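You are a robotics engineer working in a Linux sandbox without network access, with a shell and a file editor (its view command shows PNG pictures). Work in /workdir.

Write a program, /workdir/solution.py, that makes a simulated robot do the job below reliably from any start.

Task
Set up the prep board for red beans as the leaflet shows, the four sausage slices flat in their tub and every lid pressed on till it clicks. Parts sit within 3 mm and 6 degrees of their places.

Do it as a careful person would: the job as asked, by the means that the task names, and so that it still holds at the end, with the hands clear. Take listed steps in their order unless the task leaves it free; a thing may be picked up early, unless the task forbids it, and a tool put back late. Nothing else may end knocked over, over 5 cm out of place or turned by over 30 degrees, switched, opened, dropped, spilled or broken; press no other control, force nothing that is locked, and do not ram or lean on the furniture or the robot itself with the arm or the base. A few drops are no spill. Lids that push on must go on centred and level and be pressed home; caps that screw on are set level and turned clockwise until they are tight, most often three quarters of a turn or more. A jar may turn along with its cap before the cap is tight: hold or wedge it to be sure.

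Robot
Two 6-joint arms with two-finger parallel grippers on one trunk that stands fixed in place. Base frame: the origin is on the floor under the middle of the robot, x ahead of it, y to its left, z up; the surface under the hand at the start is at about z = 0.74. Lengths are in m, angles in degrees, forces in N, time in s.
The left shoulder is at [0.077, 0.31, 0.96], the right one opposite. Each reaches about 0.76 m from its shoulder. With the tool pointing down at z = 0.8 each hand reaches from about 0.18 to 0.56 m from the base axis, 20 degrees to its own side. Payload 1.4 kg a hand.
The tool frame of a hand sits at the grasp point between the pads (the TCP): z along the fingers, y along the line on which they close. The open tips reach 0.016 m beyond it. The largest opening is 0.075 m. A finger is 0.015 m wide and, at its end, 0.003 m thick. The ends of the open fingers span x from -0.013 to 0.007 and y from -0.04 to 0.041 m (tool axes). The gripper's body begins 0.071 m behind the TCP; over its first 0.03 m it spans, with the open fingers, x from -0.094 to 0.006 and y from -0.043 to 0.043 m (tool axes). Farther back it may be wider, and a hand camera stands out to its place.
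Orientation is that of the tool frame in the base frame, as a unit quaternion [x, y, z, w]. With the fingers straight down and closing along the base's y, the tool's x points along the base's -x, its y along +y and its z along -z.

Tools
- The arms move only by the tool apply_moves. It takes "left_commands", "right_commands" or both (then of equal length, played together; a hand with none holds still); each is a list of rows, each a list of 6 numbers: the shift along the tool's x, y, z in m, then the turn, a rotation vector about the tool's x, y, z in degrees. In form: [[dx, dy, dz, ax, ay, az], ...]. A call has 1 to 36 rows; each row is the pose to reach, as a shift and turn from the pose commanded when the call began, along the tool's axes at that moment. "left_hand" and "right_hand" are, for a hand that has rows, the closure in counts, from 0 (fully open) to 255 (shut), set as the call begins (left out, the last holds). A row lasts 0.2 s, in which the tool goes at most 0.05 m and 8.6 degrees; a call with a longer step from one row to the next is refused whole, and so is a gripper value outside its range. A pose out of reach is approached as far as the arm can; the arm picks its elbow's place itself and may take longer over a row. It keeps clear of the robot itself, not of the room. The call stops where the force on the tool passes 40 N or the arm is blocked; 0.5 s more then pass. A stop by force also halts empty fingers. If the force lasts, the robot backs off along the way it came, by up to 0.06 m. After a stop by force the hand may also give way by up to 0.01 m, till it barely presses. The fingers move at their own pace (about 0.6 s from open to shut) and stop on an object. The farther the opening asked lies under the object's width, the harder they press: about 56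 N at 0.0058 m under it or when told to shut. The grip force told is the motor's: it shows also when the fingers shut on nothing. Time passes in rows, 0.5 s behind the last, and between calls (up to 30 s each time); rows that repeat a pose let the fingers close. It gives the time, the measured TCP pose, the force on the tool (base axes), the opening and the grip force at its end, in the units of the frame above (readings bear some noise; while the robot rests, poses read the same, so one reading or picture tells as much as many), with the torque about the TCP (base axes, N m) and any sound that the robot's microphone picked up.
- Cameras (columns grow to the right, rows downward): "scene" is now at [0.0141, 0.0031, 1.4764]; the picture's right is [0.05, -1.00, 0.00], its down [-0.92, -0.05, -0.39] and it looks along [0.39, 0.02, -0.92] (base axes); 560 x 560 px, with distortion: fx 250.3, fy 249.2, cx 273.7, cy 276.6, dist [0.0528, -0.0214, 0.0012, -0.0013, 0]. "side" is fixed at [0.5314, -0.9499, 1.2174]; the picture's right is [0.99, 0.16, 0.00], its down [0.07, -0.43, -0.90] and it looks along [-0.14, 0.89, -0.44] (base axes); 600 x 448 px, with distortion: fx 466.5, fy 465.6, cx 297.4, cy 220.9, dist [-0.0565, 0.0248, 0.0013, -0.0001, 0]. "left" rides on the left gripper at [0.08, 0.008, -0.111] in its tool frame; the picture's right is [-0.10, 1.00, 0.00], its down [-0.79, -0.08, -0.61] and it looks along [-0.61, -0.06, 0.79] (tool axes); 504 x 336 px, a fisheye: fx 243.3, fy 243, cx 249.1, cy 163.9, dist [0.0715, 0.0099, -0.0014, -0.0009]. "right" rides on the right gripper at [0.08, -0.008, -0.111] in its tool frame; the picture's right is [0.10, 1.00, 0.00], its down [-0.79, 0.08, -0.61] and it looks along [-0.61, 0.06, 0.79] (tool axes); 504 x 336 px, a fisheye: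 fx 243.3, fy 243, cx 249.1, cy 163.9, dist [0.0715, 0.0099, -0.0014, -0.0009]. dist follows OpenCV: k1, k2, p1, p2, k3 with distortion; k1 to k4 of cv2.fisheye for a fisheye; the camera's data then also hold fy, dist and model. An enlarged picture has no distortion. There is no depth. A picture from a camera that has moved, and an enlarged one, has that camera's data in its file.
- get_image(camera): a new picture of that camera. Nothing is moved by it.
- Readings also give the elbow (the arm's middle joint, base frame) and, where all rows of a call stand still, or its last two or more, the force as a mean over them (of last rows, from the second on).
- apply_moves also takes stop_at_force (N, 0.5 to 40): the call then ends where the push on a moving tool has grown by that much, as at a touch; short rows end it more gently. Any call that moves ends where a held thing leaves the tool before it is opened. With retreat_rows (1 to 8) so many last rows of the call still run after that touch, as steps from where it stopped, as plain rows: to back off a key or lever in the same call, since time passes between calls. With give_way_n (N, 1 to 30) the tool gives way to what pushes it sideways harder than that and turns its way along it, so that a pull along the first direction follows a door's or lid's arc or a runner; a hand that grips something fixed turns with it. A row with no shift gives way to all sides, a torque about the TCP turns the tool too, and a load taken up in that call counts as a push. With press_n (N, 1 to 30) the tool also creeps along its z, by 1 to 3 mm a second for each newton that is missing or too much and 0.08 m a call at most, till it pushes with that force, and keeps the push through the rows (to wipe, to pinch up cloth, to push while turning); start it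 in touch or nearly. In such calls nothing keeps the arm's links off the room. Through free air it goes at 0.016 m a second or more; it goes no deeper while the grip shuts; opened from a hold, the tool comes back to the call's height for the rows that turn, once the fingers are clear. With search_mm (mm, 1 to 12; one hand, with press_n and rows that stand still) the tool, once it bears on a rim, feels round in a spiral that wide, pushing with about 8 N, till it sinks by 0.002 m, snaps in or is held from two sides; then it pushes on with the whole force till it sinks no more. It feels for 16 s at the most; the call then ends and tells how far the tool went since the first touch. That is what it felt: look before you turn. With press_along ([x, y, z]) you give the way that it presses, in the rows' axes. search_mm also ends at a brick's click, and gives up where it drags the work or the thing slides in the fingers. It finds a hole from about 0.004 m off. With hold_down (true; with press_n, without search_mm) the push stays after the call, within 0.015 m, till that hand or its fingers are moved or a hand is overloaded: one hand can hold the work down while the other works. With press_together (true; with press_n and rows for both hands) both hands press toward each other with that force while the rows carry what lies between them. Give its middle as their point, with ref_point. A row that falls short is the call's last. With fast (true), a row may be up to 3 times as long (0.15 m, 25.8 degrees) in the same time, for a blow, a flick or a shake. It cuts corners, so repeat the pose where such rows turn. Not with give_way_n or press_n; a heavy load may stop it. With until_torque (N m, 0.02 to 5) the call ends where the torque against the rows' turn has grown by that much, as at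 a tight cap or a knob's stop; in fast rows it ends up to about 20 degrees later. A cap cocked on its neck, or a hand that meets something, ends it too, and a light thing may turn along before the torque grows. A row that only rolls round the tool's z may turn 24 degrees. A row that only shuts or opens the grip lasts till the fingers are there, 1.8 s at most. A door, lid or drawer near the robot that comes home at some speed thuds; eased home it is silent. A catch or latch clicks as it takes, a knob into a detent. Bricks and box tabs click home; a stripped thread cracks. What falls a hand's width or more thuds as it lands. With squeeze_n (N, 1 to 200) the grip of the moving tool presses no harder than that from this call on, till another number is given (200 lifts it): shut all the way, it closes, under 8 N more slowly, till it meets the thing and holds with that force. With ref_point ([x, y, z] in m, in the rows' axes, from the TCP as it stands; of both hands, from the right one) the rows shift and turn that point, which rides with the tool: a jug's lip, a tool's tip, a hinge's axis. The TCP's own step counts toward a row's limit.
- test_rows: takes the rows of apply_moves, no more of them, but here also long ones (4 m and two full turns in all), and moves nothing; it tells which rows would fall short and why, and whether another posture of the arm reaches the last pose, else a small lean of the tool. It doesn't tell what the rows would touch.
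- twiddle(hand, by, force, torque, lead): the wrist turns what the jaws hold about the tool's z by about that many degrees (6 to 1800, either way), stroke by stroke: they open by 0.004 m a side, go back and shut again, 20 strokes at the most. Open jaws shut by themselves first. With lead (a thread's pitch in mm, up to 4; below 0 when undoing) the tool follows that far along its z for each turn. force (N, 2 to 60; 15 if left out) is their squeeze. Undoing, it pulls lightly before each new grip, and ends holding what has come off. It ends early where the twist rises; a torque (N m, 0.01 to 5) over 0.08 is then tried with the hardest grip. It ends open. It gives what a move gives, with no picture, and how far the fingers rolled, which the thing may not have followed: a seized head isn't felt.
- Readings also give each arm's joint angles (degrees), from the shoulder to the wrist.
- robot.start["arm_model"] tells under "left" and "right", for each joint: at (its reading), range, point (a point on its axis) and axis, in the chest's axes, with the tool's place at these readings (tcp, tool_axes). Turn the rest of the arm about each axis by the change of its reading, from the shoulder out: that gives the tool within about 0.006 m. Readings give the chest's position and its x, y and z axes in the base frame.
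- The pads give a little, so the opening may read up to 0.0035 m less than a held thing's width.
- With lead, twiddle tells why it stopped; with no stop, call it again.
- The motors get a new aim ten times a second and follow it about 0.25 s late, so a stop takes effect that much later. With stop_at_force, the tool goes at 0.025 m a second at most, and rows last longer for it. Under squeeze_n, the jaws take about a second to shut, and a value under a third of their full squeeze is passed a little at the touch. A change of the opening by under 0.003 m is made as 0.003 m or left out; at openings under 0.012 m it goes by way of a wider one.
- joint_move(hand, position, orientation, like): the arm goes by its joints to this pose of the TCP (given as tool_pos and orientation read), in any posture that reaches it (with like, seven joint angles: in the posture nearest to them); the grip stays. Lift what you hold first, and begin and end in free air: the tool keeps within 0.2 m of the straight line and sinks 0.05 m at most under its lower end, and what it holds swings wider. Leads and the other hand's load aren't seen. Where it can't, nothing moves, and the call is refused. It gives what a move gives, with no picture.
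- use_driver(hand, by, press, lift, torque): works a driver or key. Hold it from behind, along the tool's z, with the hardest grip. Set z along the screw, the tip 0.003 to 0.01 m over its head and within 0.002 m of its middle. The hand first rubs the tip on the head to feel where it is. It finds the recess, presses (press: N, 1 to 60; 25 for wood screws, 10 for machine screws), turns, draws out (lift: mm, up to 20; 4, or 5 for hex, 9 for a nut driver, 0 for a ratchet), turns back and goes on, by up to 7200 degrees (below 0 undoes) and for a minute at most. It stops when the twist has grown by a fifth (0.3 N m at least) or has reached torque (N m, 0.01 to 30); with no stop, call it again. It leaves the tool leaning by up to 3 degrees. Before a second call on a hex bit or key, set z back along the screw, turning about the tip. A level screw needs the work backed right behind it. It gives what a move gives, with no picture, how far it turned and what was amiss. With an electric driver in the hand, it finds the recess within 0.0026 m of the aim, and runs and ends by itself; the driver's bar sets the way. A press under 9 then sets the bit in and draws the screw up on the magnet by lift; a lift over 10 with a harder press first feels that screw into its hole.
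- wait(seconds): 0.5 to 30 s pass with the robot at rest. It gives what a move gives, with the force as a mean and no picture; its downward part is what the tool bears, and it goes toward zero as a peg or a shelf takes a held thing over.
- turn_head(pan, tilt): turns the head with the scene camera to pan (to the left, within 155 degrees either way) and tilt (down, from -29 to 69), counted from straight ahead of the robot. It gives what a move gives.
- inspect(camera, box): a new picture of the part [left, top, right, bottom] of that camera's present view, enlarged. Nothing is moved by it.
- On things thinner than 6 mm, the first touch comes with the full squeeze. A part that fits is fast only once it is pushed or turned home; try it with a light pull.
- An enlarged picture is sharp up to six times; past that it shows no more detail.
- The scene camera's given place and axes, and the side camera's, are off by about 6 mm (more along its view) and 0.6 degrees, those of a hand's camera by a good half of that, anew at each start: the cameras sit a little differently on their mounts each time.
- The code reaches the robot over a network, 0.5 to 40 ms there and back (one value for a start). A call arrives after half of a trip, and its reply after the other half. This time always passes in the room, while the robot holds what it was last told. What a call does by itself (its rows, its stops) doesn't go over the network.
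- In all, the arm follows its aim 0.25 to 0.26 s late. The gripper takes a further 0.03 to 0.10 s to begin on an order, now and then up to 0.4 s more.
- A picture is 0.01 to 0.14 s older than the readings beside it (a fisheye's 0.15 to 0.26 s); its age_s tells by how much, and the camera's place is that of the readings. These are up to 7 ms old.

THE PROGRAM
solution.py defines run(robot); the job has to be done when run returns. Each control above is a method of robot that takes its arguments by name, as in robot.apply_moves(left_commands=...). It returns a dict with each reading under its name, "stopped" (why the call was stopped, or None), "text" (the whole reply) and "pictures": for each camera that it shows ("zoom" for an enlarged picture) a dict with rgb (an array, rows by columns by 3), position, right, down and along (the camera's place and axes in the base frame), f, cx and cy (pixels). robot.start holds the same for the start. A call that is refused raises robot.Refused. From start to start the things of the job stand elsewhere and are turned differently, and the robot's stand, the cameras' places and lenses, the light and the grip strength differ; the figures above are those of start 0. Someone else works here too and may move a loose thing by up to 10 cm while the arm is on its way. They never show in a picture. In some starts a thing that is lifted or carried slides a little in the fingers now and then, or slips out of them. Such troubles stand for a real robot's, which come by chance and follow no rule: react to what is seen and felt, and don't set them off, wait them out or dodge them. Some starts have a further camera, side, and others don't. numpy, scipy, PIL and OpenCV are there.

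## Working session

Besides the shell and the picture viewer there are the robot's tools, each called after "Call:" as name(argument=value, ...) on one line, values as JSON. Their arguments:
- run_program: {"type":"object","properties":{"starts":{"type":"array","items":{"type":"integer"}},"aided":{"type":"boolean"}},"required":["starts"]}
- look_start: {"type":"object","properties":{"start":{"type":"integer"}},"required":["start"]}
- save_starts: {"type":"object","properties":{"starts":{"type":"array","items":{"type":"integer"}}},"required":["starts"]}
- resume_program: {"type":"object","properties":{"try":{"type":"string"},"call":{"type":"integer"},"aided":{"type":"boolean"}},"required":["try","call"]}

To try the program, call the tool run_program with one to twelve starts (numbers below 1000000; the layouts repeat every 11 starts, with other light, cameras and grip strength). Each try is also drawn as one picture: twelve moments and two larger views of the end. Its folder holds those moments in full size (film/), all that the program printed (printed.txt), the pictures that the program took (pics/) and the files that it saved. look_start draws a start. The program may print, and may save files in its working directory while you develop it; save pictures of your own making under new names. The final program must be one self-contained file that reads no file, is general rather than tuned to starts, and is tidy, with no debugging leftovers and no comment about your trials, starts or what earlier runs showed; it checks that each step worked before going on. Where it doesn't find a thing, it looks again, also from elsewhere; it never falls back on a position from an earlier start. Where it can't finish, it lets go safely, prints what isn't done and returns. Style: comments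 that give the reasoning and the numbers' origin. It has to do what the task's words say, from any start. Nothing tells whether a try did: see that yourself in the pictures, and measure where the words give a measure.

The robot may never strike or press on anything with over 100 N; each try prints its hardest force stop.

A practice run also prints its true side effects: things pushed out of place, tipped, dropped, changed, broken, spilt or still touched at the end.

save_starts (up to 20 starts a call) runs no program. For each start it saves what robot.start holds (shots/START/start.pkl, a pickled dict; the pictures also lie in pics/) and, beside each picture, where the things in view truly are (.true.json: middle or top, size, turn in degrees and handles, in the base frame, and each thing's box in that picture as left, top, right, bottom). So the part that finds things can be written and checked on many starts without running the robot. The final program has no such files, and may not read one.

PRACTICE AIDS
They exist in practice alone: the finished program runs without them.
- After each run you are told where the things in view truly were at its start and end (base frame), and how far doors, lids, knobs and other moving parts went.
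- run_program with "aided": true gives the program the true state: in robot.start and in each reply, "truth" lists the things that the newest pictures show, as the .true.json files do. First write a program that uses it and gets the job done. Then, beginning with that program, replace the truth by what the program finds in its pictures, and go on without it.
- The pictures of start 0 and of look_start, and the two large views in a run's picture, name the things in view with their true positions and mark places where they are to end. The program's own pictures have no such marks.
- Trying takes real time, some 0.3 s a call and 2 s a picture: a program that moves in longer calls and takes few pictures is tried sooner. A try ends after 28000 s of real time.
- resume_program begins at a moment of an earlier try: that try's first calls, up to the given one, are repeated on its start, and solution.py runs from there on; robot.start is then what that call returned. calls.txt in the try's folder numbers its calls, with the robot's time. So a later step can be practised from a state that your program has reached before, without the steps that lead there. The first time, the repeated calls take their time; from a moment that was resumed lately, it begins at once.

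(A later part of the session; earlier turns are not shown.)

```bash
cd /workdir; cat src/s7_job.py
```

```text
# ---------------------------------------------------------------------------
# The job
# ---------------------------------------------------------------------------

# Push fits take up to about 25 N; the robot stops by itself at 40 N.
LID_FORCE = 32
# Enough for the fingertips to carry a part along on the table, and short of denting a slice.
DRAG_FORCE = {'lid': 5, 'slice': 3.3}
# If all goes well, a part takes up to four moves: two stopovers, placing, and pressing or checking.
MOST_MOVES, MOST_MENDS, MOST_DRAGS, MOST_SETBACKS = 20, 20, 4, 30


class Job:

    def __init__(self, robot):
        self.robot = robot
        self.scene = Scene()
        self.hands = [Hand(robot, side) for side in SIDES]
        self.out = None  # the hand that is over the table
        self.stance = None  # the last one that it took up
        self.eye = None  # the head camera's true pose
        # A fit to a picture that shows nothing of its things fails with a ValueError.
        self.troubles = (Trouble, robot.Refused, ValueError)
        self.moves, self.mends, self.drags, self.rescues, self.presses = (collections.Counter() for _ in range(5))

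    # --- Getting about -----------------------------------------------------

    def travel(self, hand, goal, opening=None):
        """Brings a hand above goal, the other one out of its way first."""
        if self.out not in (None, hand):
            self.park()
        self.out = hand
        route = plan_route(hand, goal, Room(self.scene, [hand.held]))
        if not route:
            raise Trouble(f'the {hand.side} hand has no free way to {goal.p.round(3)}')
        here = hand.pose
        height = route[0].p[2] - here.p[2]
        if height > 0.002:
            # Slowly out of the narrow first, and the fingers move only once they are clear.
            hand.follow([here.shifted(UP * min(rise, height)) for rise in (0.004, 0.01, 0.02, 0.04)] + route[:1],
                        rest=0)
        hand.arrive(route[1:], opening)

    def park(self):
        if self.out:
            self.travel(self.out, parked(self.out.side))
            self.out = None

    # --- Looking -----------------------------------------------------------

    def head_view(self):
        """The head's whole picture, and a sharper one of the table made of three enlargements."""
        robot = self.robot
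        whole = View(robot.get_image(camera='scene')['pictures']['scene'], self.eye)
        pictures = []
        for y in (0.41, 0, -0.41):
            corners = whole.project(np.array([(x, y + dy, z) for x, z in ((0.22, TABLE_Z), (0.83, 0.8))
                                              for dy in (-0.27, 0.27)]))
            box = np.r_[np.maximum(corners.min(0), 0), np.minimum(corners.max(0), whole.size)]
            pictures.append(robot.inspect(camera='scene', box=[int(v) for v in box])['pictures']['zoom'])
        return whole, stitch(pictures, self.eye)

    def first_survey(self):
        scene = self.scene
        for hand in self.hands:
            hand.send(joint_sweep(hand.side, hand.reading, parked(hand.side)), FULL_OPENING)
        for pan, tilt in ((0, 58), (0, 50), (10, 62), (-10, 62)):
            self.robot.turn_head(pan=pan, tilt=tilt)
            self.robot.wait(seconds=0.5)
            whole, view = self.head_view()
            table = table_tone(view)
            # The head camera's stated pose is worst along its line of sight.
            scene.board = find_board(view, table, spread((0.006, 0.006, 0.012), 0.5 * DEG))
            if scene.board:
                self.eye = whole.pose = view.pose
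                scene.leaflet, scene.wall = find_leaflet(view, table), find_wall(whole)
                return scene.search(view, tidy=True)
        raise Trouble('the prep board is not to be seen')

    def survey(self, least=CLEAR_FIND):
        self.park()
        _, view = self.head_view()
        for part in self.scene.review(view):
            # Among the others on the board the head may miss it, so a hand looks closer.
            if part not in self.scene.placed or not self.confirm(part):
                self.scene.forget(part)
        self.scene.search(view, least=least)

    def stand_over(self, hand, azimuth, distance, z, turn, tilt):
        """Brings the hand over the table and returns the point under it. Angles count toward its own side."""
        mirror = SIDES[hand.side] * DEG
        point = arm_base(hand.side) * (1, 1, 0) + rot_z(azimuth * mirror) @ (distance, 0, z)
        self.travel(hand, Pose(point, tool_axes((azimuth + turn) * mirror, tilt * DEG)), FULL_OPENING)
        return np.r_[point[:2], TABLE_Z]

    def calibrate(self, hand):
        """Three views from unlike postures tell the joints' errors apart."""
        for posture in ((-35, 0.40, 0.93, 0, 15), (-30, 0.42, 0.90, 40, 10), (-15, 0.48, 0.90, -25, 35)):
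            point = self.stand_over(hand, *posture)
            hand.see_fingers(hand.picture(hand.pose.p, 100))
            hand.place_view(hand.picture(), self.scene, point, 8)

    def seek(self, part):
        """Looks for a part with the head, then with the hands, which see behind things."""
        if part.kind == 'slice':
            self.peek()
        self.survey(least=0.15)
        for turn, hand, azimuth in itertools.product((0, -40, 40), self.hands, (-40, -15, 10)):
            if part.pose is not None:
                return
            point = self.stand_over(hand, azimuth, 0.38, 0.97, turn, 20)
            view = hand.picture()
            hand.place_view(view, self.scene, point, 8)
            self.scene.search(view)

    def look(self, hand, target, point, half=140):
        """Takes a picture round a point, where the target has to be unless it is hidden, and learns from it."""
        for boldness in (5, 10, 10):
            view = hand.picture(point, half) if half else hand.picture()
            fit = hand.place_view(view, self.scene, point, boldness)
            there = target is None or fit and (fit.support[target] > 0.3 or fit.seen[target] < 0.12)
            jar, support = target, fit and target and fit.support[target] * (fit.seen[target] > 0.3)
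            if hand.held:
                jar, support = hand.held, hand.see_held(view, self.scene)
            if support and support > 0.55 and jar.kind == 'jar' and not (jar.fallen or hand.suspected):
                read_label(view, jar, self.scene.things)
            if there and not hand.suspected:
                break
            # From a little higher there are other things in front and behind.
            hand.follow([hand.pose.shifted(UP * 0.02)], rest=5)
        hand.suspected = None
        if not there:
            raise Trouble(f'the {target} is not where it was')
        return view

    def examine(self, part):
        """Fits a part that is in its place to the view of a hand over it.

        Returns a stance with the fingertips on it, and the share of its outline that agrees."""
        scene = self.scene
        room = Room(scene, [part, scene.host(part)] + scene.slices)
        options = by_cost(Stance(hand, Hold(part, tilt, 0.0, 0.0), part.pose.p, room, -2 * part.radius)
                          for hand in self.hands for tilt in TILTS if tilt > 0)
        if not options:
            raise Trouble(f'no hand gets at the {part}')
        stance = self.stance = min(options, key=lambda option: option.cost + 0.3 * (option.hand is not self.out))
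        self.travel(stance.hand, stance.tool(part.pose.p).shifted(UP * 0.035), FULL_OPENING)
        view = self.look(stance.hand, scene.board, part.top)
        poses, doubt = [part.pose], part.doubt
        if part.kind == 'lid' and part not in scene.clicked:
            # Set on over 3 mm off, a lid rides on the rim with one side, and leans 12 degrees to the other.
            poses += [part.pose.nudged(np.r_[0.004 * low + 0.002 * UP, 12 * DEG * axis]) for low, axis in zip(*ring(8))]
            doubt = spread(0.0012, (1.5 * DEG, 1.5 * DEG, 0))
        fits = []
        for part.pose in poses:
            fits.append((Fit(view, {part: doubt}, scene.things, FIXED, 0).support[part], part.pose))
        support, part.pose = max(fits, key=lambda pair: pair[0] - 0.3 * pair[1].lean)
        return stance, support

    def confirm(self, part):
        """Whether a part is in its place. Shadows and its neighbours may spoil much of its outline."""
        return self.examine(part)[1] > 0.25

    def peek(self):
        """Looks down into the slices' tub, and brings the record of what it holds in line with that."""
        scene, tub = self.scene, self.scene.tubs[-1]
        inside = [part for part in scene.placed if part.kind == 'slice']
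        plan = plan_peek(self.hands, scene, tub, tub.height - TUB_FLOOR - len(inside) * SLICE_PITCH, self.out)
        if not plan and len(inside) == len(scene.slices):
            raise Trouble(f'no hand can look into the {tub}')
        if not plan:
            # In a far tub only the last slice shows, but that is at its height only if all lie flat.
            scene.checked = inside
            return
        hand, tool = plan
        self.travel(hand, tool, FULL_OPENING)
        self.look(hand, tub, tub.top, 0)
        count = scene.see_stack(self.look(hand, tub, tub.top, 60))
        if count < len(inside):
            scene.forget(inside[-1])
            raise Trouble(f'a {inside[-1]} does not lie flat in its tub')
        # One that was lost on the way may have fallen in.
        fallen_in = [part for part in scene.slices if part.pose is None][:count - len(inside)]
        for part in fallen_in:
            part.pose, part.unsure = Pose(), False
        scene.placed += fallen_in
        scene.checked = inside + fallen_in
        scene.anchor()

    def inspect(self, part):
        """Makes out how a part lies that has been dropped or has given trouble."""
        scene, near = self.scene, part.middle
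        # Along its axis, the camera sees one of its ends.
        along = np.abs(np.cos(HEADINGS - direction(part.pose.R[:, 2]))) * math.sin(part.pose.lean)
        stance = plan_look(self.hands, scene, part, 2 * along)
        part.unsure = False
        if not stance:
            return
        stance.blame()
        self.travel(stance.hand, stance.tool(part.spot), FULL_OPENING)
        scene.forget(part)
        self.look(stance.hand, None, near, 0)
        if not scene.make_out(self.look(stance.hand, None, near), part, near):
            part.pose, part.unsure = None, True
            part.mirages.append(near)

    def find_label(self, jar):
        """Looks at a jar from where an end of its label is likeliest to show, till it has been seen.

        Returns whether that could be done."""
        while not jar.label_known:
            chance = np.mean([shows_label_end(direction(jar.pose.R @ middle)) for middle in jar.label_middles()], 0)
            for heading in jar.label_looks:
                chance[np.abs(wrap(HEADINGS - heading)) < 25 * DEG] = 0
            stance = plan_look(self.hands, self.scene, jar, np.where(chance > 0.2, 3 * chance, -math.inf))
            if not stance:
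                return False
            jar.label_looks.append(stance.heading)
            self.travel(stance.hand, stance.tool(jar.spot), FULL_OPENING)
            self.look(stance.hand, jar, jar.middle, 0)
            self.look(stance.hand, jar, jar.middle, 70)
        return True

    # --- Handling ----------------------------------------------------------

    def take(self, stance):
        hand, hold, part = stance.hand, stance.hold, stance.hold.part
        self.stance = stance
        self.travel(hand, hold.grasp(stance.heading), stance.opening)
        for half in (0, 140, 140, 140):
            self.look(hand, part, part.middle, half)
            hover = hold.grasp(stance.heading).shifted(UP * (hold.depth + 0.012))
            if half and norm(hover.p - hand.pose.p) < 0.005:
                break
            hand.settle(hover, 0.003, rest=3)
        grasp = hold.grasp(stance.heading)
        hand.settle(grasp.shifted(UP * (hold.depth + 0.005)), 0.0018)
        if hand.settle(grasp, 0.0015, 0.005, stop_at_force=8) > min(0.009, 0.45 * hold.depth):
            raise Trouble(f'the fingers did not get down round the {part}')
        if not hand.close_on(part, hold.width):
            hand.grip(stance.opening)
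            raise Trouble(f'the fingers did not close on the {part}')

    def line_up(self, hand, target, aim, height):
        """Brings the hand to this height over the pose aim(), which pictures of the target refine."""
        self.travel(hand, aim())
        self.look(hand, target, aim().world(hand.in_hand.p), 0)
        for _ in range(3):
            hand.settle(aim().shifted(UP * (height + 0.006)), 0.003, rest=3)
            self.look(hand, target, aim().world(hand.in_hand.p))
            miss = hand.held.pose.step_to(aim() @ hand.in_hand)
            if norm(miss[:2]) < 0.004 and norm(miss[3:5]) < 2.5 * DEG:
                break
        hand.settle(aim().shifted(UP * height), 0.0009, CREEP)
        return aim()

    def let_go(self, stance):
        hand, part = stance.hand, stance.hand.held
        if hand.has_lost_hold():
            raise Trouble(f'the {part} has left the fingers')
        hand.grip(stance.opening)
        part.pose, hand.held = hand.pose @ hand.in_hand, None
        # Each grasp turns a jar by a degree or two.
        part.doubt_label(0.1)

    def set_down(self, stance):
        hand, part = stance.hand, stance.hand.held
        self.travel(hand, hand.carrying(stance, stance.spot))
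        self.look(hand, None, stance.spot, 0)
        down = hand.carrying(stance, stance.spot)
        hand.settle(down.shifted(UP * 0.012), 0.002)
        hand.lower(down, 5)
        self.let_go(stance)
        part.pose = part.resting(np.r_[part.spot[:2], TABLE_Z], part.pose.R)
        part.doubt, part.unsure = on_table(0.003), isinstance(stance.hold, Clasp)

    def seat(self, stance):
        hand, part, scene = stance.hand, stance.hand.held, self.scene
        planned = stance.heading

        def aim():
            if self.minds_label(part):
                axes = hand.carrying(stance, stance.spot).R @ hand.in_hand.R
                stance.heading += scene.label_turn(part, axes)
                if abs(stance.heading - planned) > 15 * DEG:
                    raise Trouble(f'the label of the {part} is not where it was thought to be')
            return hand.carrying(stance, scene.board.seat(part))

        for _ in range(3):
            if hand.lower(self.line_up(hand, scene.board, aim, Board.DEPTH + 0.004), 8) < Board.DEPTH / 2:
                return self.let_go(stance)
        raise Trouble(f'the {part} does not go into its recess')

    def fill_in(self, stance):
        hand = stance.hand
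        tub = self.scene.host(hand.held)
        down = self.line_up(hand, tub, lambda: hand.carrying(stance, tub.top), 0.005)
        # Opened inside the tub's mouth, the fingertips would take hold of it.
        tips = down.world([(x, y, TIP) for x in (-0.0045, 0.007) for y in (-0.02, 0.02)])[:, 2].min()
        hand.settle(down.shifted(UP * (tub.top[2] + 0.0045 - tips)), 0.0009, CREEP)
        self.let_go(stance)
        if hand.opening < stance.opening - 0.002:
            hand.grip(hand.opening - 0.006)

    def put_on(self, stance):
        hand, lid, scene = stance.hand, stance.hand.held, self.scene
        clicks = hand.clicks
        down = self.line_up(hand, scene.host(lid), lambda: hand.carrying(stance, scene.goal(lid)), LID_RESTING + 0.003)
        hand.lower(down, 6)
        self.let_go(stance)
        self.presses[lid] = 0
        if hand.clicks > clicks:
            scene.clicked.append(lid)

    def press_home(self, lid):
        """Presses on the lid's middle with the shut fingertips; held by its rim, it would slip first."""
        scene = self.scene
        self.presses[lid] += 1
        tries = self.presses[lid]
        stance, support = self.examine(lid)
        if support < 0.35 and tries == 1:
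            raise Trouble(f'the {lid} is not to be seen on its tub')
        askew = lid.pose.lean > 5 * DEG
        if tries > (2 if askew else 3):
            # It is taken off and put on anew.
            scene.placed.remove(lid)
            lid.doubt = spread(0.002, (2 * DEG, 2 * DEG, 0))
            return
        hand, clicks = stance.hand, stance.hand.clicks
        touch, top = stance.tool(scene.goal(lid)), stance.tool(lid.pose.p)
        hand.grip(0, squeeze_n=40)
        hand.settle(touch.shifted(UP * 0.01), 0.0015)
        try:
            if askew:
                # Drawn toward its high side, it drops over the rim.
                high = -unit(lid.pose.R[:, 2] * (1, 1, 0))
                hand.stroke([top] + [top.shifted(0.012 * rot_z(veer * DEG) @ high) for veer in (0, 50, -50)], 4)
                if tries == 1:
                    return  # It is looked at again before it is pressed.
            elif tries > 1:
                hand.stroke([touch] + [touch.shifted(0.012 * radial) for radial in ring(8)[0]] + [touch], 2.5)
            hand.press(touch, LID_FORCE)
        finally:
            if hand.clicks > clicks:
                scene.clicked.append(lid)
            scene.anchor()
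        if lid not in scene.clicked:
            raise Trouble(f'the {lid} has not clicked')

    def draw_in(self, drag, part):
        hand = drag.hand
        self.drags[part] += 1
        self.travel(hand, drag.tool(part.pose.p, part.height), FULL_OPENING)
        self.look(hand, part, part.middle)
        hand.grip(0, squeeze_n=40)
        on = drag.tool(part.pose.p, part.height)
        hand.settle(on.shifted(UP * 0.012), 0.002)
        hand.stroke([on.shifted(drag.pull * share) for share in np.linspace(0, 1, 6)],
                    DRAG_FORCE[part.kind] + 0.4 * self.drags[part])
        part.pose = None
        self.survey()

    # --- The order of things -----------------------------------------------

    def carry(self, move):
        scene, part = self.scene, move.pick.hold.part
        self.take(move.pick)
        if not move.put.for_good:
            return self.set_down(move.put)
        {'tub': self.seat, 'jar': self.seat, 'slice': self.fill_in, 'lid': self.put_on}[part.kind](move.put)
        scene.placed.append(part)
        scene.anchor()
        # Of the 6 degrees allowed, 1.5 are left for the error of the look.
        if self.minds_label(part) and self.find_label(part) and abs(scene.label_turn(part, part.pose.R)) > 4.5 * DEG:
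            scene.placed.remove(part)
            print(f'The label of the {part} is askew.')

    def minds_label(self, part):
        """A jar is to show its label as on the leaflet. If that fails again and again, it goes in as it is."""
        return part.kind == 'jar' and self.moves[part] < MOST_MOVES - 6

    def tidy_up(self):
        """Makes one move for a part that is not ready to be taken; returns whether there was one."""
        scene, hands = self.scene, self.hands
        for part in (part for part in scene.loose if self.mends[part] < MOST_MENDS):
            room, action = Room(scene, [part]), None
            if part.unsure:
                action = functools.partial(self.inspect, part)
            elif part.astray:
                move = (plan_righting(hands, scene, part) if part.fallen
                        else plan_fetch(stances(hands, part, part.pose.p, room), room, part))
                action = move and functools.partial(self.carry, move)
            if not action and not part.fallen:
                # From 0.68 m on, a grasp needs a straight elbow, or the camera nearly on the
                # table. Such parts are drawn in first, while little stands in the arm's way.
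                drag = self.drags[part] < MOST_DRAGS and plan_drag(hands, scene, part, 0.68)
                action = drag and functools.partial(self.draw_in, drag, part)
            if action:
                self.mends[part] += 1
                action()
                return True
        return False

    def bring_on(self, part):
        """Makes one move that brings a part nearer to its place; returns whether there was one."""
        scene, hands = self.scene, self.hands
        if not self.minds_label(part):
            move = plan_move(hands, scene, part)
        elif self.find_label(part):
            move = plan_move(hands, scene, part, scene.label_turn(part, part.pose.R))
        else:
            room = Room(scene, [part])
            move = plan_fetch(stances(hands, part, part.pose.p, room), room, part)
        if move and move.put.for_good and self.rescues[part] < 3:
            rescue = plan_rescue(hands, scene, part)
            self.rescues[part] += bool(rescue)
            move = rescue or move
        drag = not move and self.drags[part] < MOST_DRAGS and plan_drag(hands, scene, part, 0.6)
        if move:
            self.carry(move)
        elif drag:
            self.draw_in(drag, part)
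        return bool(move or drag)

    def advance(self, todo):
        """Makes one move that brings one of these parts on."""
        for part in todo:
            if part in self.scene.placed:
                self.moves[part] += 1 if part.kind == 'lid' else 4
                return self.press_home(part) if part.kind == 'lid' else self.peek()
        if self.tidy_up():
            return
        for part in (part for part in todo if part.pose is not None and not part.fallen):
            self.moves[part] += 1
            if self.bring_on(part):
                return
            self.moves[part] -= 1
        part = todo[0]
        self.moves[part] += 3
        if part.pose is None:
            return self.seek(part)
        clearing = plan_clearing(self.hands, self.scene, part)
        if not clearing:
            part.unsure = True
            raise Trouble(f'there is no way to bring the {part} to its place')
        self.carry(clearing)

    def pending(self):
        """What is left to do of the first unfinished step of the leaflet."""
        scene = self.scene
        for parts in (scene.tubs, scene.slices, scene.lids, scene.jars):
            todo = [part for part in parts
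                    if scene.is_due(part) and not scene.is_done(part) and self.moves[part] < MOST_MOVES]
            if todo:
                # The hand reaches over the nearer places, so the farthest is filled first.
                return sorted(todo, key=lambda part: -min(bearing(side, scene.goal(part))[1] for side in SIDES))
        return []

    def free_hand(self):
        """Sets down on a free place whatever the hand still holds."""
        hand = self.out
        if not hand or not hand.held:
            return
        part = hand.held
        hand.send([])
        if hand.has_lost_hold():
            hand.held, part.pose = None, None
            return
        room = Room(self.scene, [part])
        spots = free_spots(room, part)
        hold = self.stance.hold
        least = hold.cost + part.mishaps[hand.side, hold.tilt]
        # The nearest place at which the hand has ease; failing that, the nearest at all.
        for most, spot in itertools.product((least + 1, math.inf), spots[np.argsort(norm(spots - hand.pose.p))]):
            stance = Stance(hand, hold, spot, room)
            if stance.cost < most and plan_route(hand, hand.carrying(stance, spot), room):
                return self.set_down(stance)
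        raise Trouble(f'there is no place to set the {part} down')

    def work(self):
        """Does the job, as far as it can be done."""
        self.first_survey()
        # The head checks on everything after each step of the leaflet, and after any trouble.
        step, setbacks, fresh = 'tub', 0, list(self.hands)
        while setbacks < MOST_SETBACKS:
            try:
                if fresh:
                    self.calibrate(fresh.pop())
                    continue
                self.free_hand()
                todo = self.pending()
                if not todo or todo[0].kind != step:
                    self.survey()
                    todo = self.pending()
                    if not todo:
                        return
                    step = todo[0].kind
                self.advance(todo)
            except self.troubles as trouble:
                print(f'Trouble: {trouble}.')
                step, setbacks = None, setbacks + 1
                if self.stance:
                    self.stance.blame()
                    part = self.stance.hold.part
                    part.unsure = part not in self.scene.placed

    def withdraw(self):
        """Leaves the hands empty and clear of everything."""
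        for _ in range(3):
            try:
                self.free_hand()
                return self.park()
            except self.troubles as trouble:
                print(f'Trouble: {trouble}.')

    def report(self):
        scene = self.scene
        for part in scene.tubs + scene.slices + scene.lids + scene.jars:
            if not scene.is_done(part):
                last = 'has not clicked' if part.kind == 'lid' else 'has not been seen flat in its tub'
                print(f'Not done: the {part} {last if part in scene.placed else "is not in its place"}.')
        # There is no mending this, since the fingers don't fit in beside a slice.
        for level, offset in scene.scatter.items():
            if offset > 0.003:
                print(f'Not done: slice {level} lies flat in its tub, but {1000 * offset:.1f} mm off its axis.')


def run(robot):
    job = Job(robot)
    try:
        job.work()
    except job.troubles as trouble:
        print(f'Giving up: {trouble}.')
    finally:
        job.withdraw()
        job.report()
```

```bash
cd /workdir/dev; cat hooks.py; echo ------; cat x19.py; echo ------; cat h11.py; echo -----; cat mk.sh; cat ed.py
```

```text
import pickle,time as _time
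np.set_printoptions(precision=4,suppress=True,linewidth=200)
MM=np.array([1e3,1e3,1e3,1/DEG,1/DEG,1/DEG])
LOG=open('log.txt','w'); REC=[]; N=[0]; VIEWS=[]
_print=print; LIMIT=[1100,1800]; T0=_time.time()
def log(*a): _print(f'[{N[0]}]',*a,file=LOG,flush=True)
def r1(v,k=1): return np.round(np.asarray(v,float),k).tolist()
class Spy:
    def __init__(s,robot): s._r=robot; s.start=robot.start; s.Refused=robot.Refused
    def __getattr__(s,n):
        f=getattr(s._r,n)
        def g(**k):
            if N[0]>LIMIT[0] or _time.time()-T0>LIMIT[1]: log('LIMIT'); raise SystemExit('limit')
            r=f(**k); N[0]+=1
            if 'truth' in r and r['truth']: TRUTH[:]=r['truth']; track(r['truth'])
            if r.get('heard') and n!='apply_moves': log('HEARD',n,r['heard'])
            return r
        return g
TRUTH=[]; KNOWN=[]; JOB=[None]
def track(T):
    # logs true moves of things that no hand holds
    for t in T:
        c=np.array(t['centre']); same=[k for k in KNOWN if k['name']==t['name']]
        k=min(same,key=lambda k:norm(np.array(k['centre'])-c)) if same else None
        if k is None or norm(np.array(k['centre'])-c)>.003 or abs((k.get('tilt') or 0)-(t.get('tilt') or 0))>8:
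            j=JOB[0]; held=j and j.out and j.out.held
            if held and norm(j.out.pose.p-c)<.05:
                continue
            if N[0]>12: log('   TRUE new place',t['name'],t['centre'],'tilt',t.get('tilt'),'nearest old',k and k['centre'])
            if k is not None and t['name'] not in('tub lid','thick sausage slice'): KNOWN.remove(k)
            KNOWN.append(t)
def save(view,things,others,name,scale=1.5):
    im=cv2.resize(view.rgb,None,fx=scale,fy=scale,interpolation=cv2.INTER_CUBIC)[...,::-1].copy()
    tr=Trace(view,things,others); f,c,v=tr.measure(2.0)
    for u,ff,cc,vv in zip(tr.pixels,f,c,v):
        if vv: cv2.circle(im,tuple((((u+.5)*scale-.5)*8).astype(int)),8,(255,255,0) if cc>.2 and abs(ff)<1.2 else (255,0,255),-1,shift=3)
    cv2.putText(im,name,(5,20),0,.7,(0,0,255),2); cv2.imwrite(name+'.jpg',im)
def wrapm(cls,name,after=None,before=None):
    f=getattr(cls,name)
    def g(self,*a,**k):
        if before: before(self,*a,**k)
        r=f(self,*a,**k)
        if after: after(self,r,*a,**k)
        return r
    setattr(cls,name,g)
def _send(h,r,commands,opening=None,*a,**k):
    rp=h.reply; extra=[l for l in rp['text'].split('\n') if l.split(':')[0].strip() not in rp and 'truth' not in l[:12] and not l.startswith(('head','stopped'))]
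    log(f"  {h.side[0]} send n={len(commands)} t={rp['time']} {k or ''} op={opening} z={h.pose.p[2]:.4f} err={r1((commands[-1] if commands else h.command).step_to(h.reading)*MM)} F={r1(h.force)} w={h.opening} g={rp[h.side+'_grip_force']}",'TOUCH' if r else '',*[e[:200] for e in extra],*[f'{k}={rp[k]}' for k in rp if 'sound' in k or 'heard' in k])
    if commands: REC.append((N[0],h.side,commands[-1].p,commands[-1].R,h.reading.p,h.reading.R,h.force,rp[h.side+'_ft_torque'],rp[h.side+'_joint angles'],r))
wrapm(Hand,'send',_send)
def _pv(h,f,view,scene,point,bold):
    log('  view',None if f is None else (round(float(f.overall),2),f.points_on_edge),'corr',r1(h.calibration.expected.step_to(view.pose)*MM),'' if f is None else {str(t):round(float(f.support[t]),2) for t in f.things if f.seen[t]>.4 and (f.support[t]<.5 or norm(t.pose.p-point)<.045)})
    for t in scene.parts:
        if t is not h.held and norm(t.middle-point)<.02: log('   target',t,true_err(t,scene))
    if not h.held: save(view,[t for t in scene.things if t.kind!='leaflet'],scene.things,f'v{N[0]:04d}')
wrapm(Hand,'place_view',_pv)
def _sh0(h,view,scene): h._ih=h.in_hand
def _sh(h,r,view,scene):
    log('  held',h.held,round(float(r),2),'SUSPECT '+str(r1(h._ih.step_to(h.suspected)*MM)) if h.suspected else '','change',r1(h._ih.step_to(h.in_hand)*MM),'lean',round(h.held.pose.lean/DEG,1),'foot',h.held.pose.p,true_err(h.held,scene))
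    save(view,[t for t in scene.things if t.kind!='leaflet'],scene.things,f'v{N[0]:04d}')
wrapm(Hand,'see_held',_sh,_sh0)
wrapm(Hand,'see_fingers',lambda h,r,v:log('  fingers',r,r1(camera_mount(h.side).step_to(h.mount)*MM)))
def desc(st): return f"{st.hold.part} {type(st.hold).__name__} {st.hand.side} tilt {round(st.hold.tilt/DEG)} bite {st.hold.bite*1e3:.0f} rel {round(wrap(st.heading-bearing(st.hand.side,st.spot)[0])/DEG)} at {st.spot} r={bearing(st.hand.side,st.spot)[1]:.3f} cost {st.cost:.1f}"
for _n in ('take','set_down','seat','fill_in','put_on','press_home'):
    if hasattr(Job,_n): wrapm(Job,_n,None,lambda j,st,*a,_n=_n,**k:log(_n.upper(),*a,desc(st) if isinstance(st,Stance) else st))
wrapm(Job,'draw_in',None,lambda j,d,p:log('DRAW_IN',p,p.pose.p,d.hand.side,d.pull))
wrapm(Job,'examine',lambda j,r,p:log('  examined',p,desc(r[0]),'support',round(float(r[1]),2),'lean',round(p.pose.lean/DEG),true_err(p,j.scene)))
wrapm(Hand,'stroke',None,lambda h,p,f:log('  STROKE',f))
wrapm(Job,'seek',None,lambda j,p:log('SEEK',p))
wrapm(Hand,'lower',lambda h,r,*a:log('  lower',h.held,'left',r1(r*1e3)))
wrapm(Scene,'forget',None,lambda sc,p:p.pose and log('FORGET',p,p.pose.p,p in sc.placed))
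def _rv(sc,view):
    pickle.dump(dict(n=N[0],png=cv2.imencode('.png',view.rgb)[1],usable=cv2.imencode('.png',view.usable.astype(np.uint8))[1],focal=view.focal,centre=view.centre,pose=(view.pose.p,view.pose.R),parts=[None if p.pose is None else (p.pose.p,p.pose.R,p.doubt) for p in sc.all_parts],placed=[sc.all_parts.index(p) for p in sc.placed],board=(sc.board.pose.p,sc.board.pose.R,sc.board.doubt),leaflet=sc.leaflet and (sc.leaflet.pose.p,sc.leaflet.pose.R),wall=sc.wall,truth=list(KNOWN)),open(f'head{N[0]:04d}.pkl','wb'))
wrapm(Scene,'review',lambda sc,r,v:r and log('  REVIEW doubts',[str(p) for p in r]),_rv)
def lab(j,p):
    c=true_of(p,j.scene); m=p.label_middles()
    if not c: return ''
    return f"label known={p.label_known} n={len(m)} err={wrap(direction(p.pose.R@m.mean(0))-direction(j.scene.board.pose.R[:,0])+direction(TB[0].R[:,0])-(c[1]['yaw']-90)*DEG)/DEG:.1f}"
wrapm(Job,'find_label',lambda j,r,p:log('FIND_LABEL',p,r,lab(j,p)))
wrapm(Job,'let_go',None,lambda j,st:st.hand.held.kind=='jar' and log('  letting go',lab(j,st.hand.held),'heading',round(st.heading/DEG)))
wrapm(Job,'inspect',lambda j,r,p:log('INSPECTED',p,'none' if p.pose is None else f'{p.middle} lean {p.pose.lean/DEG:.0f} dir {direction(p.pose.R[:,2])/DEG:.0f} {true_err(p,j.scene)}'),lambda j,p:log('INSPECT',p,p.middle,round(p.pose.lean/DEG)))
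wrapm(Scene,'make_out',lambda sc,r,v,p,near:(log('  made out',r,p.pose and (round(float(cap_evidence(v,p,sc.things)),2),round(float(rim_contrast(v,p)),2))),p.pose and save(v,[p],sc.things,f'm{N[0]:04d}')))
def print(*a): log('PRINT',*a)
for _n in ('survey','first_survey'):
    wrapm(Job,_n,lambda j,r,*a,_n=_n,**k:log(_n.upper(),len(j.scene.parts),'missing',[str(p) for p in j.scene.all_parts if p.pose is None]))
def dump(j):
    pickle.dump(REC,open('rec.pkl','wb'))

NAMES={('tub','yellow'):'celery tub',('tub','green'):'pepper tub',('tub','white'):'onion tub',('tub','red'):'sausage tub',('jar','orange'):'cajun seasoning jar',('jar','black'):'black pepper jar',('jar','yellow'):'bouillon jar',('jar','brown'):'thyme jar',('slice','meat'):'thick sausage slice'}
TB=[None]
def true_of(part,scene):
    b=[t for t in TRUTH if t['name']=='prep board']
    if b: TB[0]=Pose(np.array(b[0]['centre'])+[0,0,.011],rot_z(b[0]['yaw']*DEG))
    if TB[0] is None: return None
    M=scene.board.pose@TB[0].inverse()
    c=[(M.world(t['centre']),t) for t in TRUTH if t['name']==NAMES.get((part.kind,part.colour),'tub lid' if part.kind=='lid' else '')]
    return min(c,key=lambda a:norm(a[0]-part.middle)) if c else None
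def true_err(part,scene):
    c=true_of(part,scene)
    return '' if c is None else f"| est-true {r1((part.middle-c[0])*1e3)} tilt {c[1].get('tilt')}"
def _keep(h,view,scene,point,bold):
    st=dict(n=N[0],png=cv2.imencode('.png',view.rgb)[1],lens={k:getattr(view,k) for k in('focal','centre','model','dist')},side=h.side,point=point,reading=(h.reading.p,h.reading.R),mount=(h.mount.p,h.mount.R),mount_doubt=h.mount_doubt,opening=h.opening,
      cal=(h.calibration.state.copy(),h.calibration.doubt.copy(),h.calibration.last_view.p,h.calibration.last_view.R),held=scene.all_parts.index(h.held) if h.held else None,in_hand=(h.in_hand.p,h.in_hand.R) if h.held else None,
      parts=[None if p.pose is None else (p.pose.p,p.pose.R,p.doubt) for p in scene.all_parts],board=(scene.board.pose.p,scene.board.pose.R,scene.board.doubt),leaflet=scene.leaflet and (scene.leaflet.pose.p,scene.leaflet.pose.R),wall=scene.wall,truth=list(TRUTH))
    with open('views.pkl','ab') as f: pickle.dump(st,f)
wrapm(Hand,'place_view',None,_keep)

def run(robot):
    j=JOB[0]=Job(Spy(robot))
    try:
        try: j.work()
        except Trouble as t: print('Giving up',t)
        j.withdraw(); j.report()
    except Exception as e:
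        import traceback; log(traceback.format_exc()); _print('CRASH',repr(e)[:200])
    finally:
        dump(j); log('END',[str(p) for p in j.scene.all_parts[1:] if not j.scene.is_done(p)])
def _stall(h,what):
    log('  STALL',what,'joints',h.reply[h.side+'_joint angles'],'model',r1(solve_arm(h.side,h.reading)/DEG),'cmd',r1(solve_arm(h.side,h.command)/DEG),'at',h.reading.p,'ranges',r1(np.array(h.calibration.ranges(JOINT_SPARE))/DEG),'state',r1(h.calibration.state[:6]/DEG),h.reply['text'][:100].replace('\n',' ') if h.reply['stopped'] else '')
wrapm(Hand,'stall',None,_stall)
_pr=plan_route
def plan_route(hand,goal,room):
    r=_pr(hand,goal,room)
    if r: log('  route',len(r),[r1(hand.calibration.joints_for(p)/DEG,0) for p in (r[0],r[len(r)//2],r[-1])])
    return r
wrapm(Hand,'realign',lambda h,r:r and log('  REALIGN',h._st),lambda h:setattr(h,'_st',r1(h.command.step_to(h.reading)*MM)))
def _rd(h,r,reply):
    if reply.get('stopped'): log('  STOPPED',reply['stopped'][25:230])
wrapm(Hand,'read',_rd)
PK=[]
def _ss(sc,n,v):
    tub=sc.tubs[-1]; t=[t for t in TRUTH if t['name']=='sausage tub']
    S=t and sorted([(np.round((np.array(s['centre'])-t[0]['centre'])*1e3).astype(int).tolist()) for s in TRUTH if s['name']=='thick sausage slice' and norm(np.array(s['centre'])[:2]-t[0]['centre'][:2])<.01],key=lambda a:a[2])
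    log('PEEK',n,r1([find_slice(v,tub,l+1)[0] for l in range(4)],2),{k:round(v*1e3,1) for k,v in sc.scatter.items()},'true',[a[:2] for a in S],'tub-seat',r1((tub.pose.p-sc.board.seat(tub))[:2]*1e3),'eye',r1((v.pose.p-tub.top)*1e3,0))
    PK.append(dict(n=N[0],rgb=v.rgb,focal=v.focal,centre=v.centre,pose=(v.pose.p,v.pose.R),tub=tub.pose.p,seat=sc.board.seat(tub),k=n,true=S)); pickle.dump(PK,open('peek.pkl','wb'))
wrapm(Scene,'see_stack',_ss)
wrapm(Job,'fill_in',lambda j,r,st:log('DROPPED at',r1((st.hold.part.pose.p-j.scene.tubs[-1].top)*1e3)))
------
LIMIT[:]=[115,700]
------
import glob,re,numpy as np,os
for d in sorted(glob.glob('/workdir/runs/0[2345]*')):
    if not os.path.exists(d+'/log.txt'): continue
    L=open(d+'/log.txt').read().split('\n')
    for i,l in enumerate(L):
        m=re.search(r'DRAW_IN (.*?) \[(.*?)\] (\w+) \[(.*?)\]',l)
        if not m: continue
        p=np.array(m[2].split(),float); pull=np.array(m[4].split(),float)
        k=[j for j in range(i,min(i+40,len(L))) if 'STROKE' in L[j]]
        if not k: continue
        s=[x for x in L[k[0]+1:k[0]+9] if ' send ' in x][:2]
        try: z=[float(re.search(r' z=([\d.]+)',x)[1]) for x in s]; F=[eval(re.search(r'F=(\[.*?\])',x)[1]) for x in s]
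        except Exception: continue
        print(os.path.basename(d)[:14],m[1][:10],p[:2].round(3),'pull',round(np.linalg.norm(pull)*1e3),'f',L[k[0]].split()[-1][:4],'dz',round((z[1]-z[0])*1e3),F,'SLID' if z[1]-z[0]<-.005 else '')
-----
#!/bin/bash
cd /workdir/dev && cat "$@" > ../solution.py
def edit(path,*pairs):
    s=open(path).read()
    for a,b in pairs:
        assert s.count(a)==1,(path,s.count(a),a)
        s=s.replace(a,b)
    open(path,'w').write(s)
def between(path,a,b,new):
    s=open(path).read(); assert s.count(a)==1,(a,s.count(a)); i=s.index(a); j=s.index(b,i+1) if b else len(s)
    open(path,'w').write(s[:i]+new+s[j:])
def ed(name,a,b):
    import glob
    edit(glob.glob(f'/workdir/src/{name}*')[0],(a,b))
def bt(name,a,b,new):
    import glob
    between(glob.glob(f'/workdir/src/{name}*')[0],a,b,new)
```

```bash
cd /workdir; cat src/s1_geom.py src/s3_arm.py; ls runs | tail -12
```

```text
"""Sets up the prep board for red beans in the leaflet's order: the tubs into their
recesses, the sausage slices into the red tub, the lids on, then the jars.

The head camera maps the table by fitting the things' known outlines to its pictures.
The arms are some millimetres and degrees from where they are read, so each hand finds
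its own pose by fitting the same outlines to its own camera's pictures, and looks again
just before it takes or leaves anything. One move is planned at a time, from the table as
it was last seen, so that a part that has been moved or dropped is simply taken up anew.

Lengths are in m, angles in rad, forces in N, and poses in the base frame unless stated.
"""

import collections
import contextlib
import copy
import functools
import itertools
import math

import cv2
import numpy as np
from scipy import ndimage
from scipy.spatial.transform import Rotation

# ---------------------------------------------------------------------------
# Geometry
# ---------------------------------------------------------------------------

DEG = math.pi / 180
UP = np.array([0.0, 0.0, 1.0])
TABLE_Z = 0.74


def rot_x(a):
    c, s = math.cos(a), math.sin(a)
    return np.array([[1, 0, 0], [0, c, -s], [0, s, c]])


def rot_y(a):
    c, s = math.cos(a), math.sin(a)
    return np.array([[c, 0, s], [0, 1, 0], [-s, 0, c]])


def rot_z(a):
    c, s = math.cos(a), math.sin(a)
    return np.array([[c, -s, 0], [s, c, 0], [0, 0, 1]])


def rot(vector):
    return cv2.Rodrigues(np.asarray(vector, float))[0]


def rotvec(matrix):
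    return Rotation.from_matrix(matrix).as_rotvec()


def norm(v):
    return np.linalg.norm(v, axis=-1)


def unit(v):
    return v / (norm(v)[..., None] + 1e-12)


def wrap(angle):
    return (angle + math.pi) % (2 * math.pi) - math.pi


def direction(v):
    """Where a vector points, seen from above."""
    return math.atan2(v[1], v[0])


def swing(a, b):
    """The shortest rotation that turns the unit vector a into b."""
    axis = np.cross(a, b)
    return rot(unit(axis) * math.atan2(norm(axis), a @ b))


class Pose:
    """A frame: its origin p and its axes, the columns of R."""

    def __init__(self, p=(0, 0, 0), R=None):
        self.p = np.array(p, float)
        self.R = np.eye(3) if R is None else np.array(R, float)

    def __matmul__(self, other):
        return Pose(self.p + self.R @ other.p, self.R @ other.R)

    def inverse(self):
        return Pose(-self.R.T @ self.p, self.R.T)

    def world(self, points):
        return np.asarray(points) @ self.R.T + self.p

    def local(self, points):
        return (np.asarray(points) - self.p) @ self.R

    def shifted(self, shift):
        return Pose(self.p + shift, self.R)

    def nudged(self, step):
        """Shifted by step[:3] and turned about its origin by step[3:], in the outer axes."""
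        return Pose(self.p + step[:3], rot(step[3:]) @ self.R)

    def step_to(self, other):
        return np.r_[other.p - self.p, rotvec(other.R @ self.R.T)]

    def toward(self, other, share):
        return self.nudged(self.step_to(other) * share)

    @property
    def lean(self):
        """The angle between its z axis and the vertical."""
        return math.acos(min(1.0, max(-1.0, self.R[2, 2])))


# ---------------------------------------------------------------------------
# The arms' build
# ---------------------------------------------------------------------------

SIDES = {'left': 1, 'right': -1}
# Link lengths from robot.start['arm_model'], turned back to the upright pose.
SHOULDER_OFFSET, UPPER_ARM, FOREARM, WRIST = 0.02, 0.264, np.array([-0.06, 0, 0.245]), 0.074
TOOL = np.array([0.044, 0, 0.1663])
# The joints' ranges less their readings' errors, in angles in which both arms are alike.
# The elbow is straight at 14 degrees; short of 26 it would be hard to steer.
JOINT_LOW = np.array([-142, -82, 26, -80, -79, -108]) * DEG
JOINT_HIGH = np.array([142, 112, 168, 84, 79, 108]) * DEG
# Places to work at are planned within these; on the way and in pressing, there is this much more.
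JOINT_SPARE = 3 * DEG
JOINT_AXES = (2, 1, 1, 1, 0, 2)
# N m per rad: a joint's torque over what its reading yields while the tool presses on something.
JOINT_STIFFNESS = np.array([400, 400, 350, 22, 18, 10])
FULL_OPENING = 0.075
TIP = 0.016  # the fingertips reach that far beyond the TCP


def arm_base(side):
    return np.array([0.06, 0.3 * SIDES[side], 0.96])


def arm_frames(side, q):
    """The frames of the six links, each at its joint, and the tool's."""
    steps = (((SHOULDER_OFFSET, 0, 0), rot_y), ((0, 0, UPPER_ARM), rot_y), (FOREARM, rot_y),
             ((0, 0, WRIST), rot_x), ((0, 0, 0), rot_z))
    frames = [Pose(arm_base(side), rot_z(q[0]))]
    for (offset, turn), angle in zip(steps, q[1:]):
        frames.append(frames[-1] @ Pose(offset, turn(angle)))
    return frames + [frames[-1] @ Pose(TOOL)]


def solve_arm(side, tool):
    """The joint angles (elbow up) that give this tool pose; if it is too far, the elbow is straight."""
    wrist = tool.p - tool.R @ TOOL - arm_base(side)
    heading = math.atan2(wrist[1], wrist[0])
    m = rot_z(-heading) @ tool.R
    pitch = math.atan2(m[0, 2], m[2, 2]) % (2 * math.pi)
    out = math.hypot(wrist[0], wrist[1]) - SHOULDER_OFFSET - WRIST * math.sin(pitch)
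    up = wrist[2] - WRIST * math.cos(pitch)
    forearm = math.hypot(FOREARM[0], FOREARM[2])
    cosine = (out * out + up * up - UPPER_ARM ** 2 - forearm ** 2) / (2 * UPPER_ARM * forearm)
    cosine = max(-1.0, min(1.0, cosine))
    bend = math.acos(cosine)
    shoulder = math.atan2(out, up) - math.atan2(forearm * math.sin(bend), UPPER_ARM + forearm * cosine)
    elbow = bend + math.atan2(-FOREARM[0], FOREARM[2])
    return np.array([heading, shoulder, elbow, pitch - shoulder - elbow,
                     -math.asin(max(-1.0, min(1.0, m[1, 2]))), math.atan2(m[1, 0], m[1, 1])])


def tool_axes(heading, tilt):
    """Fingers down and closing level, then tipped by tilt toward heading, away from the camera."""
    return rot_z(heading) @ rot_y(math.pi - tilt)


@functools.cache
def camera_mount(side):
    """The hand camera's nominal pose in the tool frame."""
    s = SIDES[side]
    axes = np.array([[-0.0974 * s, 0.9952, 0], [-0.7871, -0.077 * s, -0.612],
                     [-0.6091, -0.0596 * s, 0.7908]]).T
    return Pose((0.0803, 0.008 * s, -0.111), Rotation.from_matrix(axes).as_matrix())


# A finger as two convex pieces, by corners (x, thickness, z) in the tool frame.
FINGER_PIECES = (
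    ((0.007, 0.003, TIP), (-0.008, 0.003, TIP), (-0.05, 0.012, -0.024),
     (-0.05, 0.021, -0.07), (0.007, 0.021, -0.07), (0.007, 0.021, -0.055)),
    ((-0.05, 0.012, -0.024), (-0.097, 0.021, -0.04), (-0.097, 0.021, -0.056), (-0.05, 0.021, -0.07)),
)


def hide_gripper(view, tool, opening, margin):
    """Masks the hand in its own camera's picture."""
    pieces = [[(x, y, z) for x in (0.009, -0.095) for y in (-0.045, 0.045) for z in (-0.062, -0.09)]]
    for sign in (1, -1):
        for piece in FINGER_PIECES:
            pieces.append([(x, sign * (opening / 2 + dy), z)
                           for x, thickness, z in piece for dy in (0, thickness)])
    for piece in pieces:
        view.hide(tool.world(piece), margin * view.focal[0])


class Fingers:
    """The fingers' outline as their own camera sees it, measured in its pictures:
    the inner face's far edge (x, z) and the front face's outer edge (thickness, z)."""

    kind = 'fingers'
    INNER = ((0.007, 0.0161), (-0.0042, 0.0161), (-0.015, 0.0043), (-0.025, -0.0106))
    OUTER = ((0.0025, 0.016), (0.00715, -0.0105), (0.0128, -0.024))
    TONE = (-1.1, 0, 0)

    def __init__(self, opening):
        self.pose, self.opening = Pose(), opening

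    def edges(self, eye):
        parts = []
        for sign in (1, -1):
            inner = [np.array([x, sign * self.opening / 2, z]) for x, z in self.INNER]
            outer = [np.array([0.007, sign * (self.opening / 2 + t), z]) for t, z in self.OUTER]
            for corners, outward in ((inner, (-0.3, 0, 1)), (outer, (0, sign, 0))):
                for a, b in zip(corners, corners[1:]):
                    parts.append(Edges(line(a, b, 10, 0.12), unit(b - a), outward, self.TONE))
        return Edges.join(parts).placed(self.pose)


def weight_torques(frames):
    """About what torque (N m) the arm's weight puts on its second to fifth joint."""
    masses = ((1.2, (frames[1].p + frames[2].p) / 2), (1.0, (frames[2].p + frames[3].p) / 2),
              (0.45, frames[4].p), (1.0, frames[5].world([0.003, 0, 0.055])))
    torques = []
    for joint, axis in ((1, 1), (2, 1), (3, 1), (4, 0)):
        lever = sum(mass * (centre - frames[joint].p) for mass, centre in masses[joint - 1:])
        torques.append(9.81 * (lever[0] * frames[joint].R[1, axis] - lever[1] * frames[joint].R[0, axis]))
    return np.array(torques)


class Calibration:
    """Where an arm's hand truly is when it is read at some pose.

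    A Kalman filter learns it from the hand camera's views of the things. Its state:
    six joint offsets, four joints' flex under weight (rad per N m), the shift and
    tilt of the arm's base, and a rest that holds only near the last view."""

    OFFSET, FLEX, BASE, REST = slice(0, 6), slice(6, 10), slice(10, 15), slice(15, 21)
    # Offsets of 2.5 degrees a joint add up to the 2 to 6 degrees by which the hand is said to be off.
    SIGMAS = np.r_[[2.5 * DEG] * 6, 0.001, 0.002, 0.01, 0.01, [0.008] * 3, [0.5 * DEG] * 2,
                   [0.0015] * 3, [0.3 * DEG] * 3]

    def __init__(self, side):
        self.side = side
        self.state = np.zeros(len(self.SIGMAS))
        self.doubt = np.diag(self.SIGMAS ** 2)
        self.last_view = Pose()
        self.caution = 0.0  # how much more than foreseen the elbow's and the wrist's ranges fall short

    def nearness(self, tool):
        step = self.last_view.step_to(tool)
        return math.exp(-(norm(step[:3]) / 0.25) ** 2 - (norm(step[3:]) / (60 * DEG)) ** 2)

    def joint_errors(self, q, state):
        return state[self.OFFSET] + np.r_[0, state[self.FLEX] * weight_torques(arm_frames(self.side, q)), 0]

    def base_error(self, state):
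        base = Pose(arm_base(self.side))
        return base.nudged(np.r_[state[self.BASE], 0]) @ base.inverse()

    def true_pose(self, reading, state=None):
        state = self.state if state is None else state
        q = solve_arm(self.side, reading)
        tool = self.base_error(state) @ arm_frames(self.side, q + self.joint_errors(q, state))[-1]
        return tool.nudged(state[self.REST] * self.nearness(tool))

    def joints_for(self, tool):
        """The joint readings at which the hand truly is at this pose."""
        bare = tool.nudged(-self.state[self.REST] * self.nearness(tool))
        q = solve_arm(self.side, self.base_error(self.state).inverse() @ bare)
        return q - self.joint_errors(q, self.state)

    def ranges(self, spare=0.0):
        """The lowest and the highest readings that the joints can be driven to.

        If the hand truly is pitched farther in than it is read, the elbow stalls in
        stretching and the wrist in bending up to two degrees sooner for each degree."""
        sooner = 2 * max(0.0, self.state[1:4].sum()) + self.caution
        return JOINT_LOW - spare + (0, 0, sooner, 0, 0, 0), JOINT_HIGH + spare - (0, 0, 0, sooner, 0, 0)

    def reaching(self, tool, spare=0.0):
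        """The joint readings for a true pose, or None if it is out of reach."""
        q, (low, high) = self.joints_for(tool), self.ranges(spare)
        return q if (q > low).all() and (q < high).all() else None

    def confine(self, q):
        """Joint readings brought into range; for the elbow, the hand is drawn in without turning."""
        low, high = self.ranges(JOINT_SPARE)
        return np.clip(q + max(0.0, low[2] - q[2]) * np.array([0, -0.5, 1, -0.5, 0, 0]), low, high)

    def within_reach(self, tool):
        """A true pose, or where the hand comes to instead if that is out of reach."""
        if self.reaching(tool, JOINT_SPARE) is not None:
            return tool
        return self.true_pose(arm_frames(self.side, self.confine(self.joints_for(tool)))[-1])

    def expect(self, reading, mount):
        """The camera's pose and its covariance for a new view."""
        tool = self.true_pose(reading)
        # Some of the rest is renewed at every view, since repeated views err alike.
        keep = np.ones(len(self.state))
        keep[self.REST] = min(self.nearness(tool), 0.85)
        self.state[self.REST] *= self.nearness(tool)
        self.doubt = self.doubt * np.outer(keep, keep) + np.diag((1 - keep ** 2) * self.SIGMAS ** 2)
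        self.last_view = tool
        self.expected = self.true_pose(reading) @ mount
        self.jacobian = np.array([self.expected.step_to(self.true_pose(reading, self.state + step) @ mount)
                                  for step in 1e-5 * np.eye(len(self.state))]).T / 1e-5
        return self.expected, self.jacobian @ self.doubt @ self.jacobian.T

    def learn(self, reading, mount, camera, camera_doubt):
        """Takes over the pose and covariance that a fit has made of the expected ones."""
        before = self.jacobian @ self.doubt @ self.jacobian.T
        gain = self.doubt @ self.jacobian.T @ np.linalg.inv(before)
        for _ in range(3):
            self.state += gain @ (self.true_pose(reading) @ mount).step_to(camera)
            self.last_view = self.true_pose(reading)
        self.doubt = self.doubt + gain @ (camera_doubt - before) @ gain.T


054_start30001
054_start30002
054_start30003
054_start30004
054_start30005
054_start30006
054_start30007
054_start30008
054_start30009
054_start30010
054_start30011
055_start30004
```

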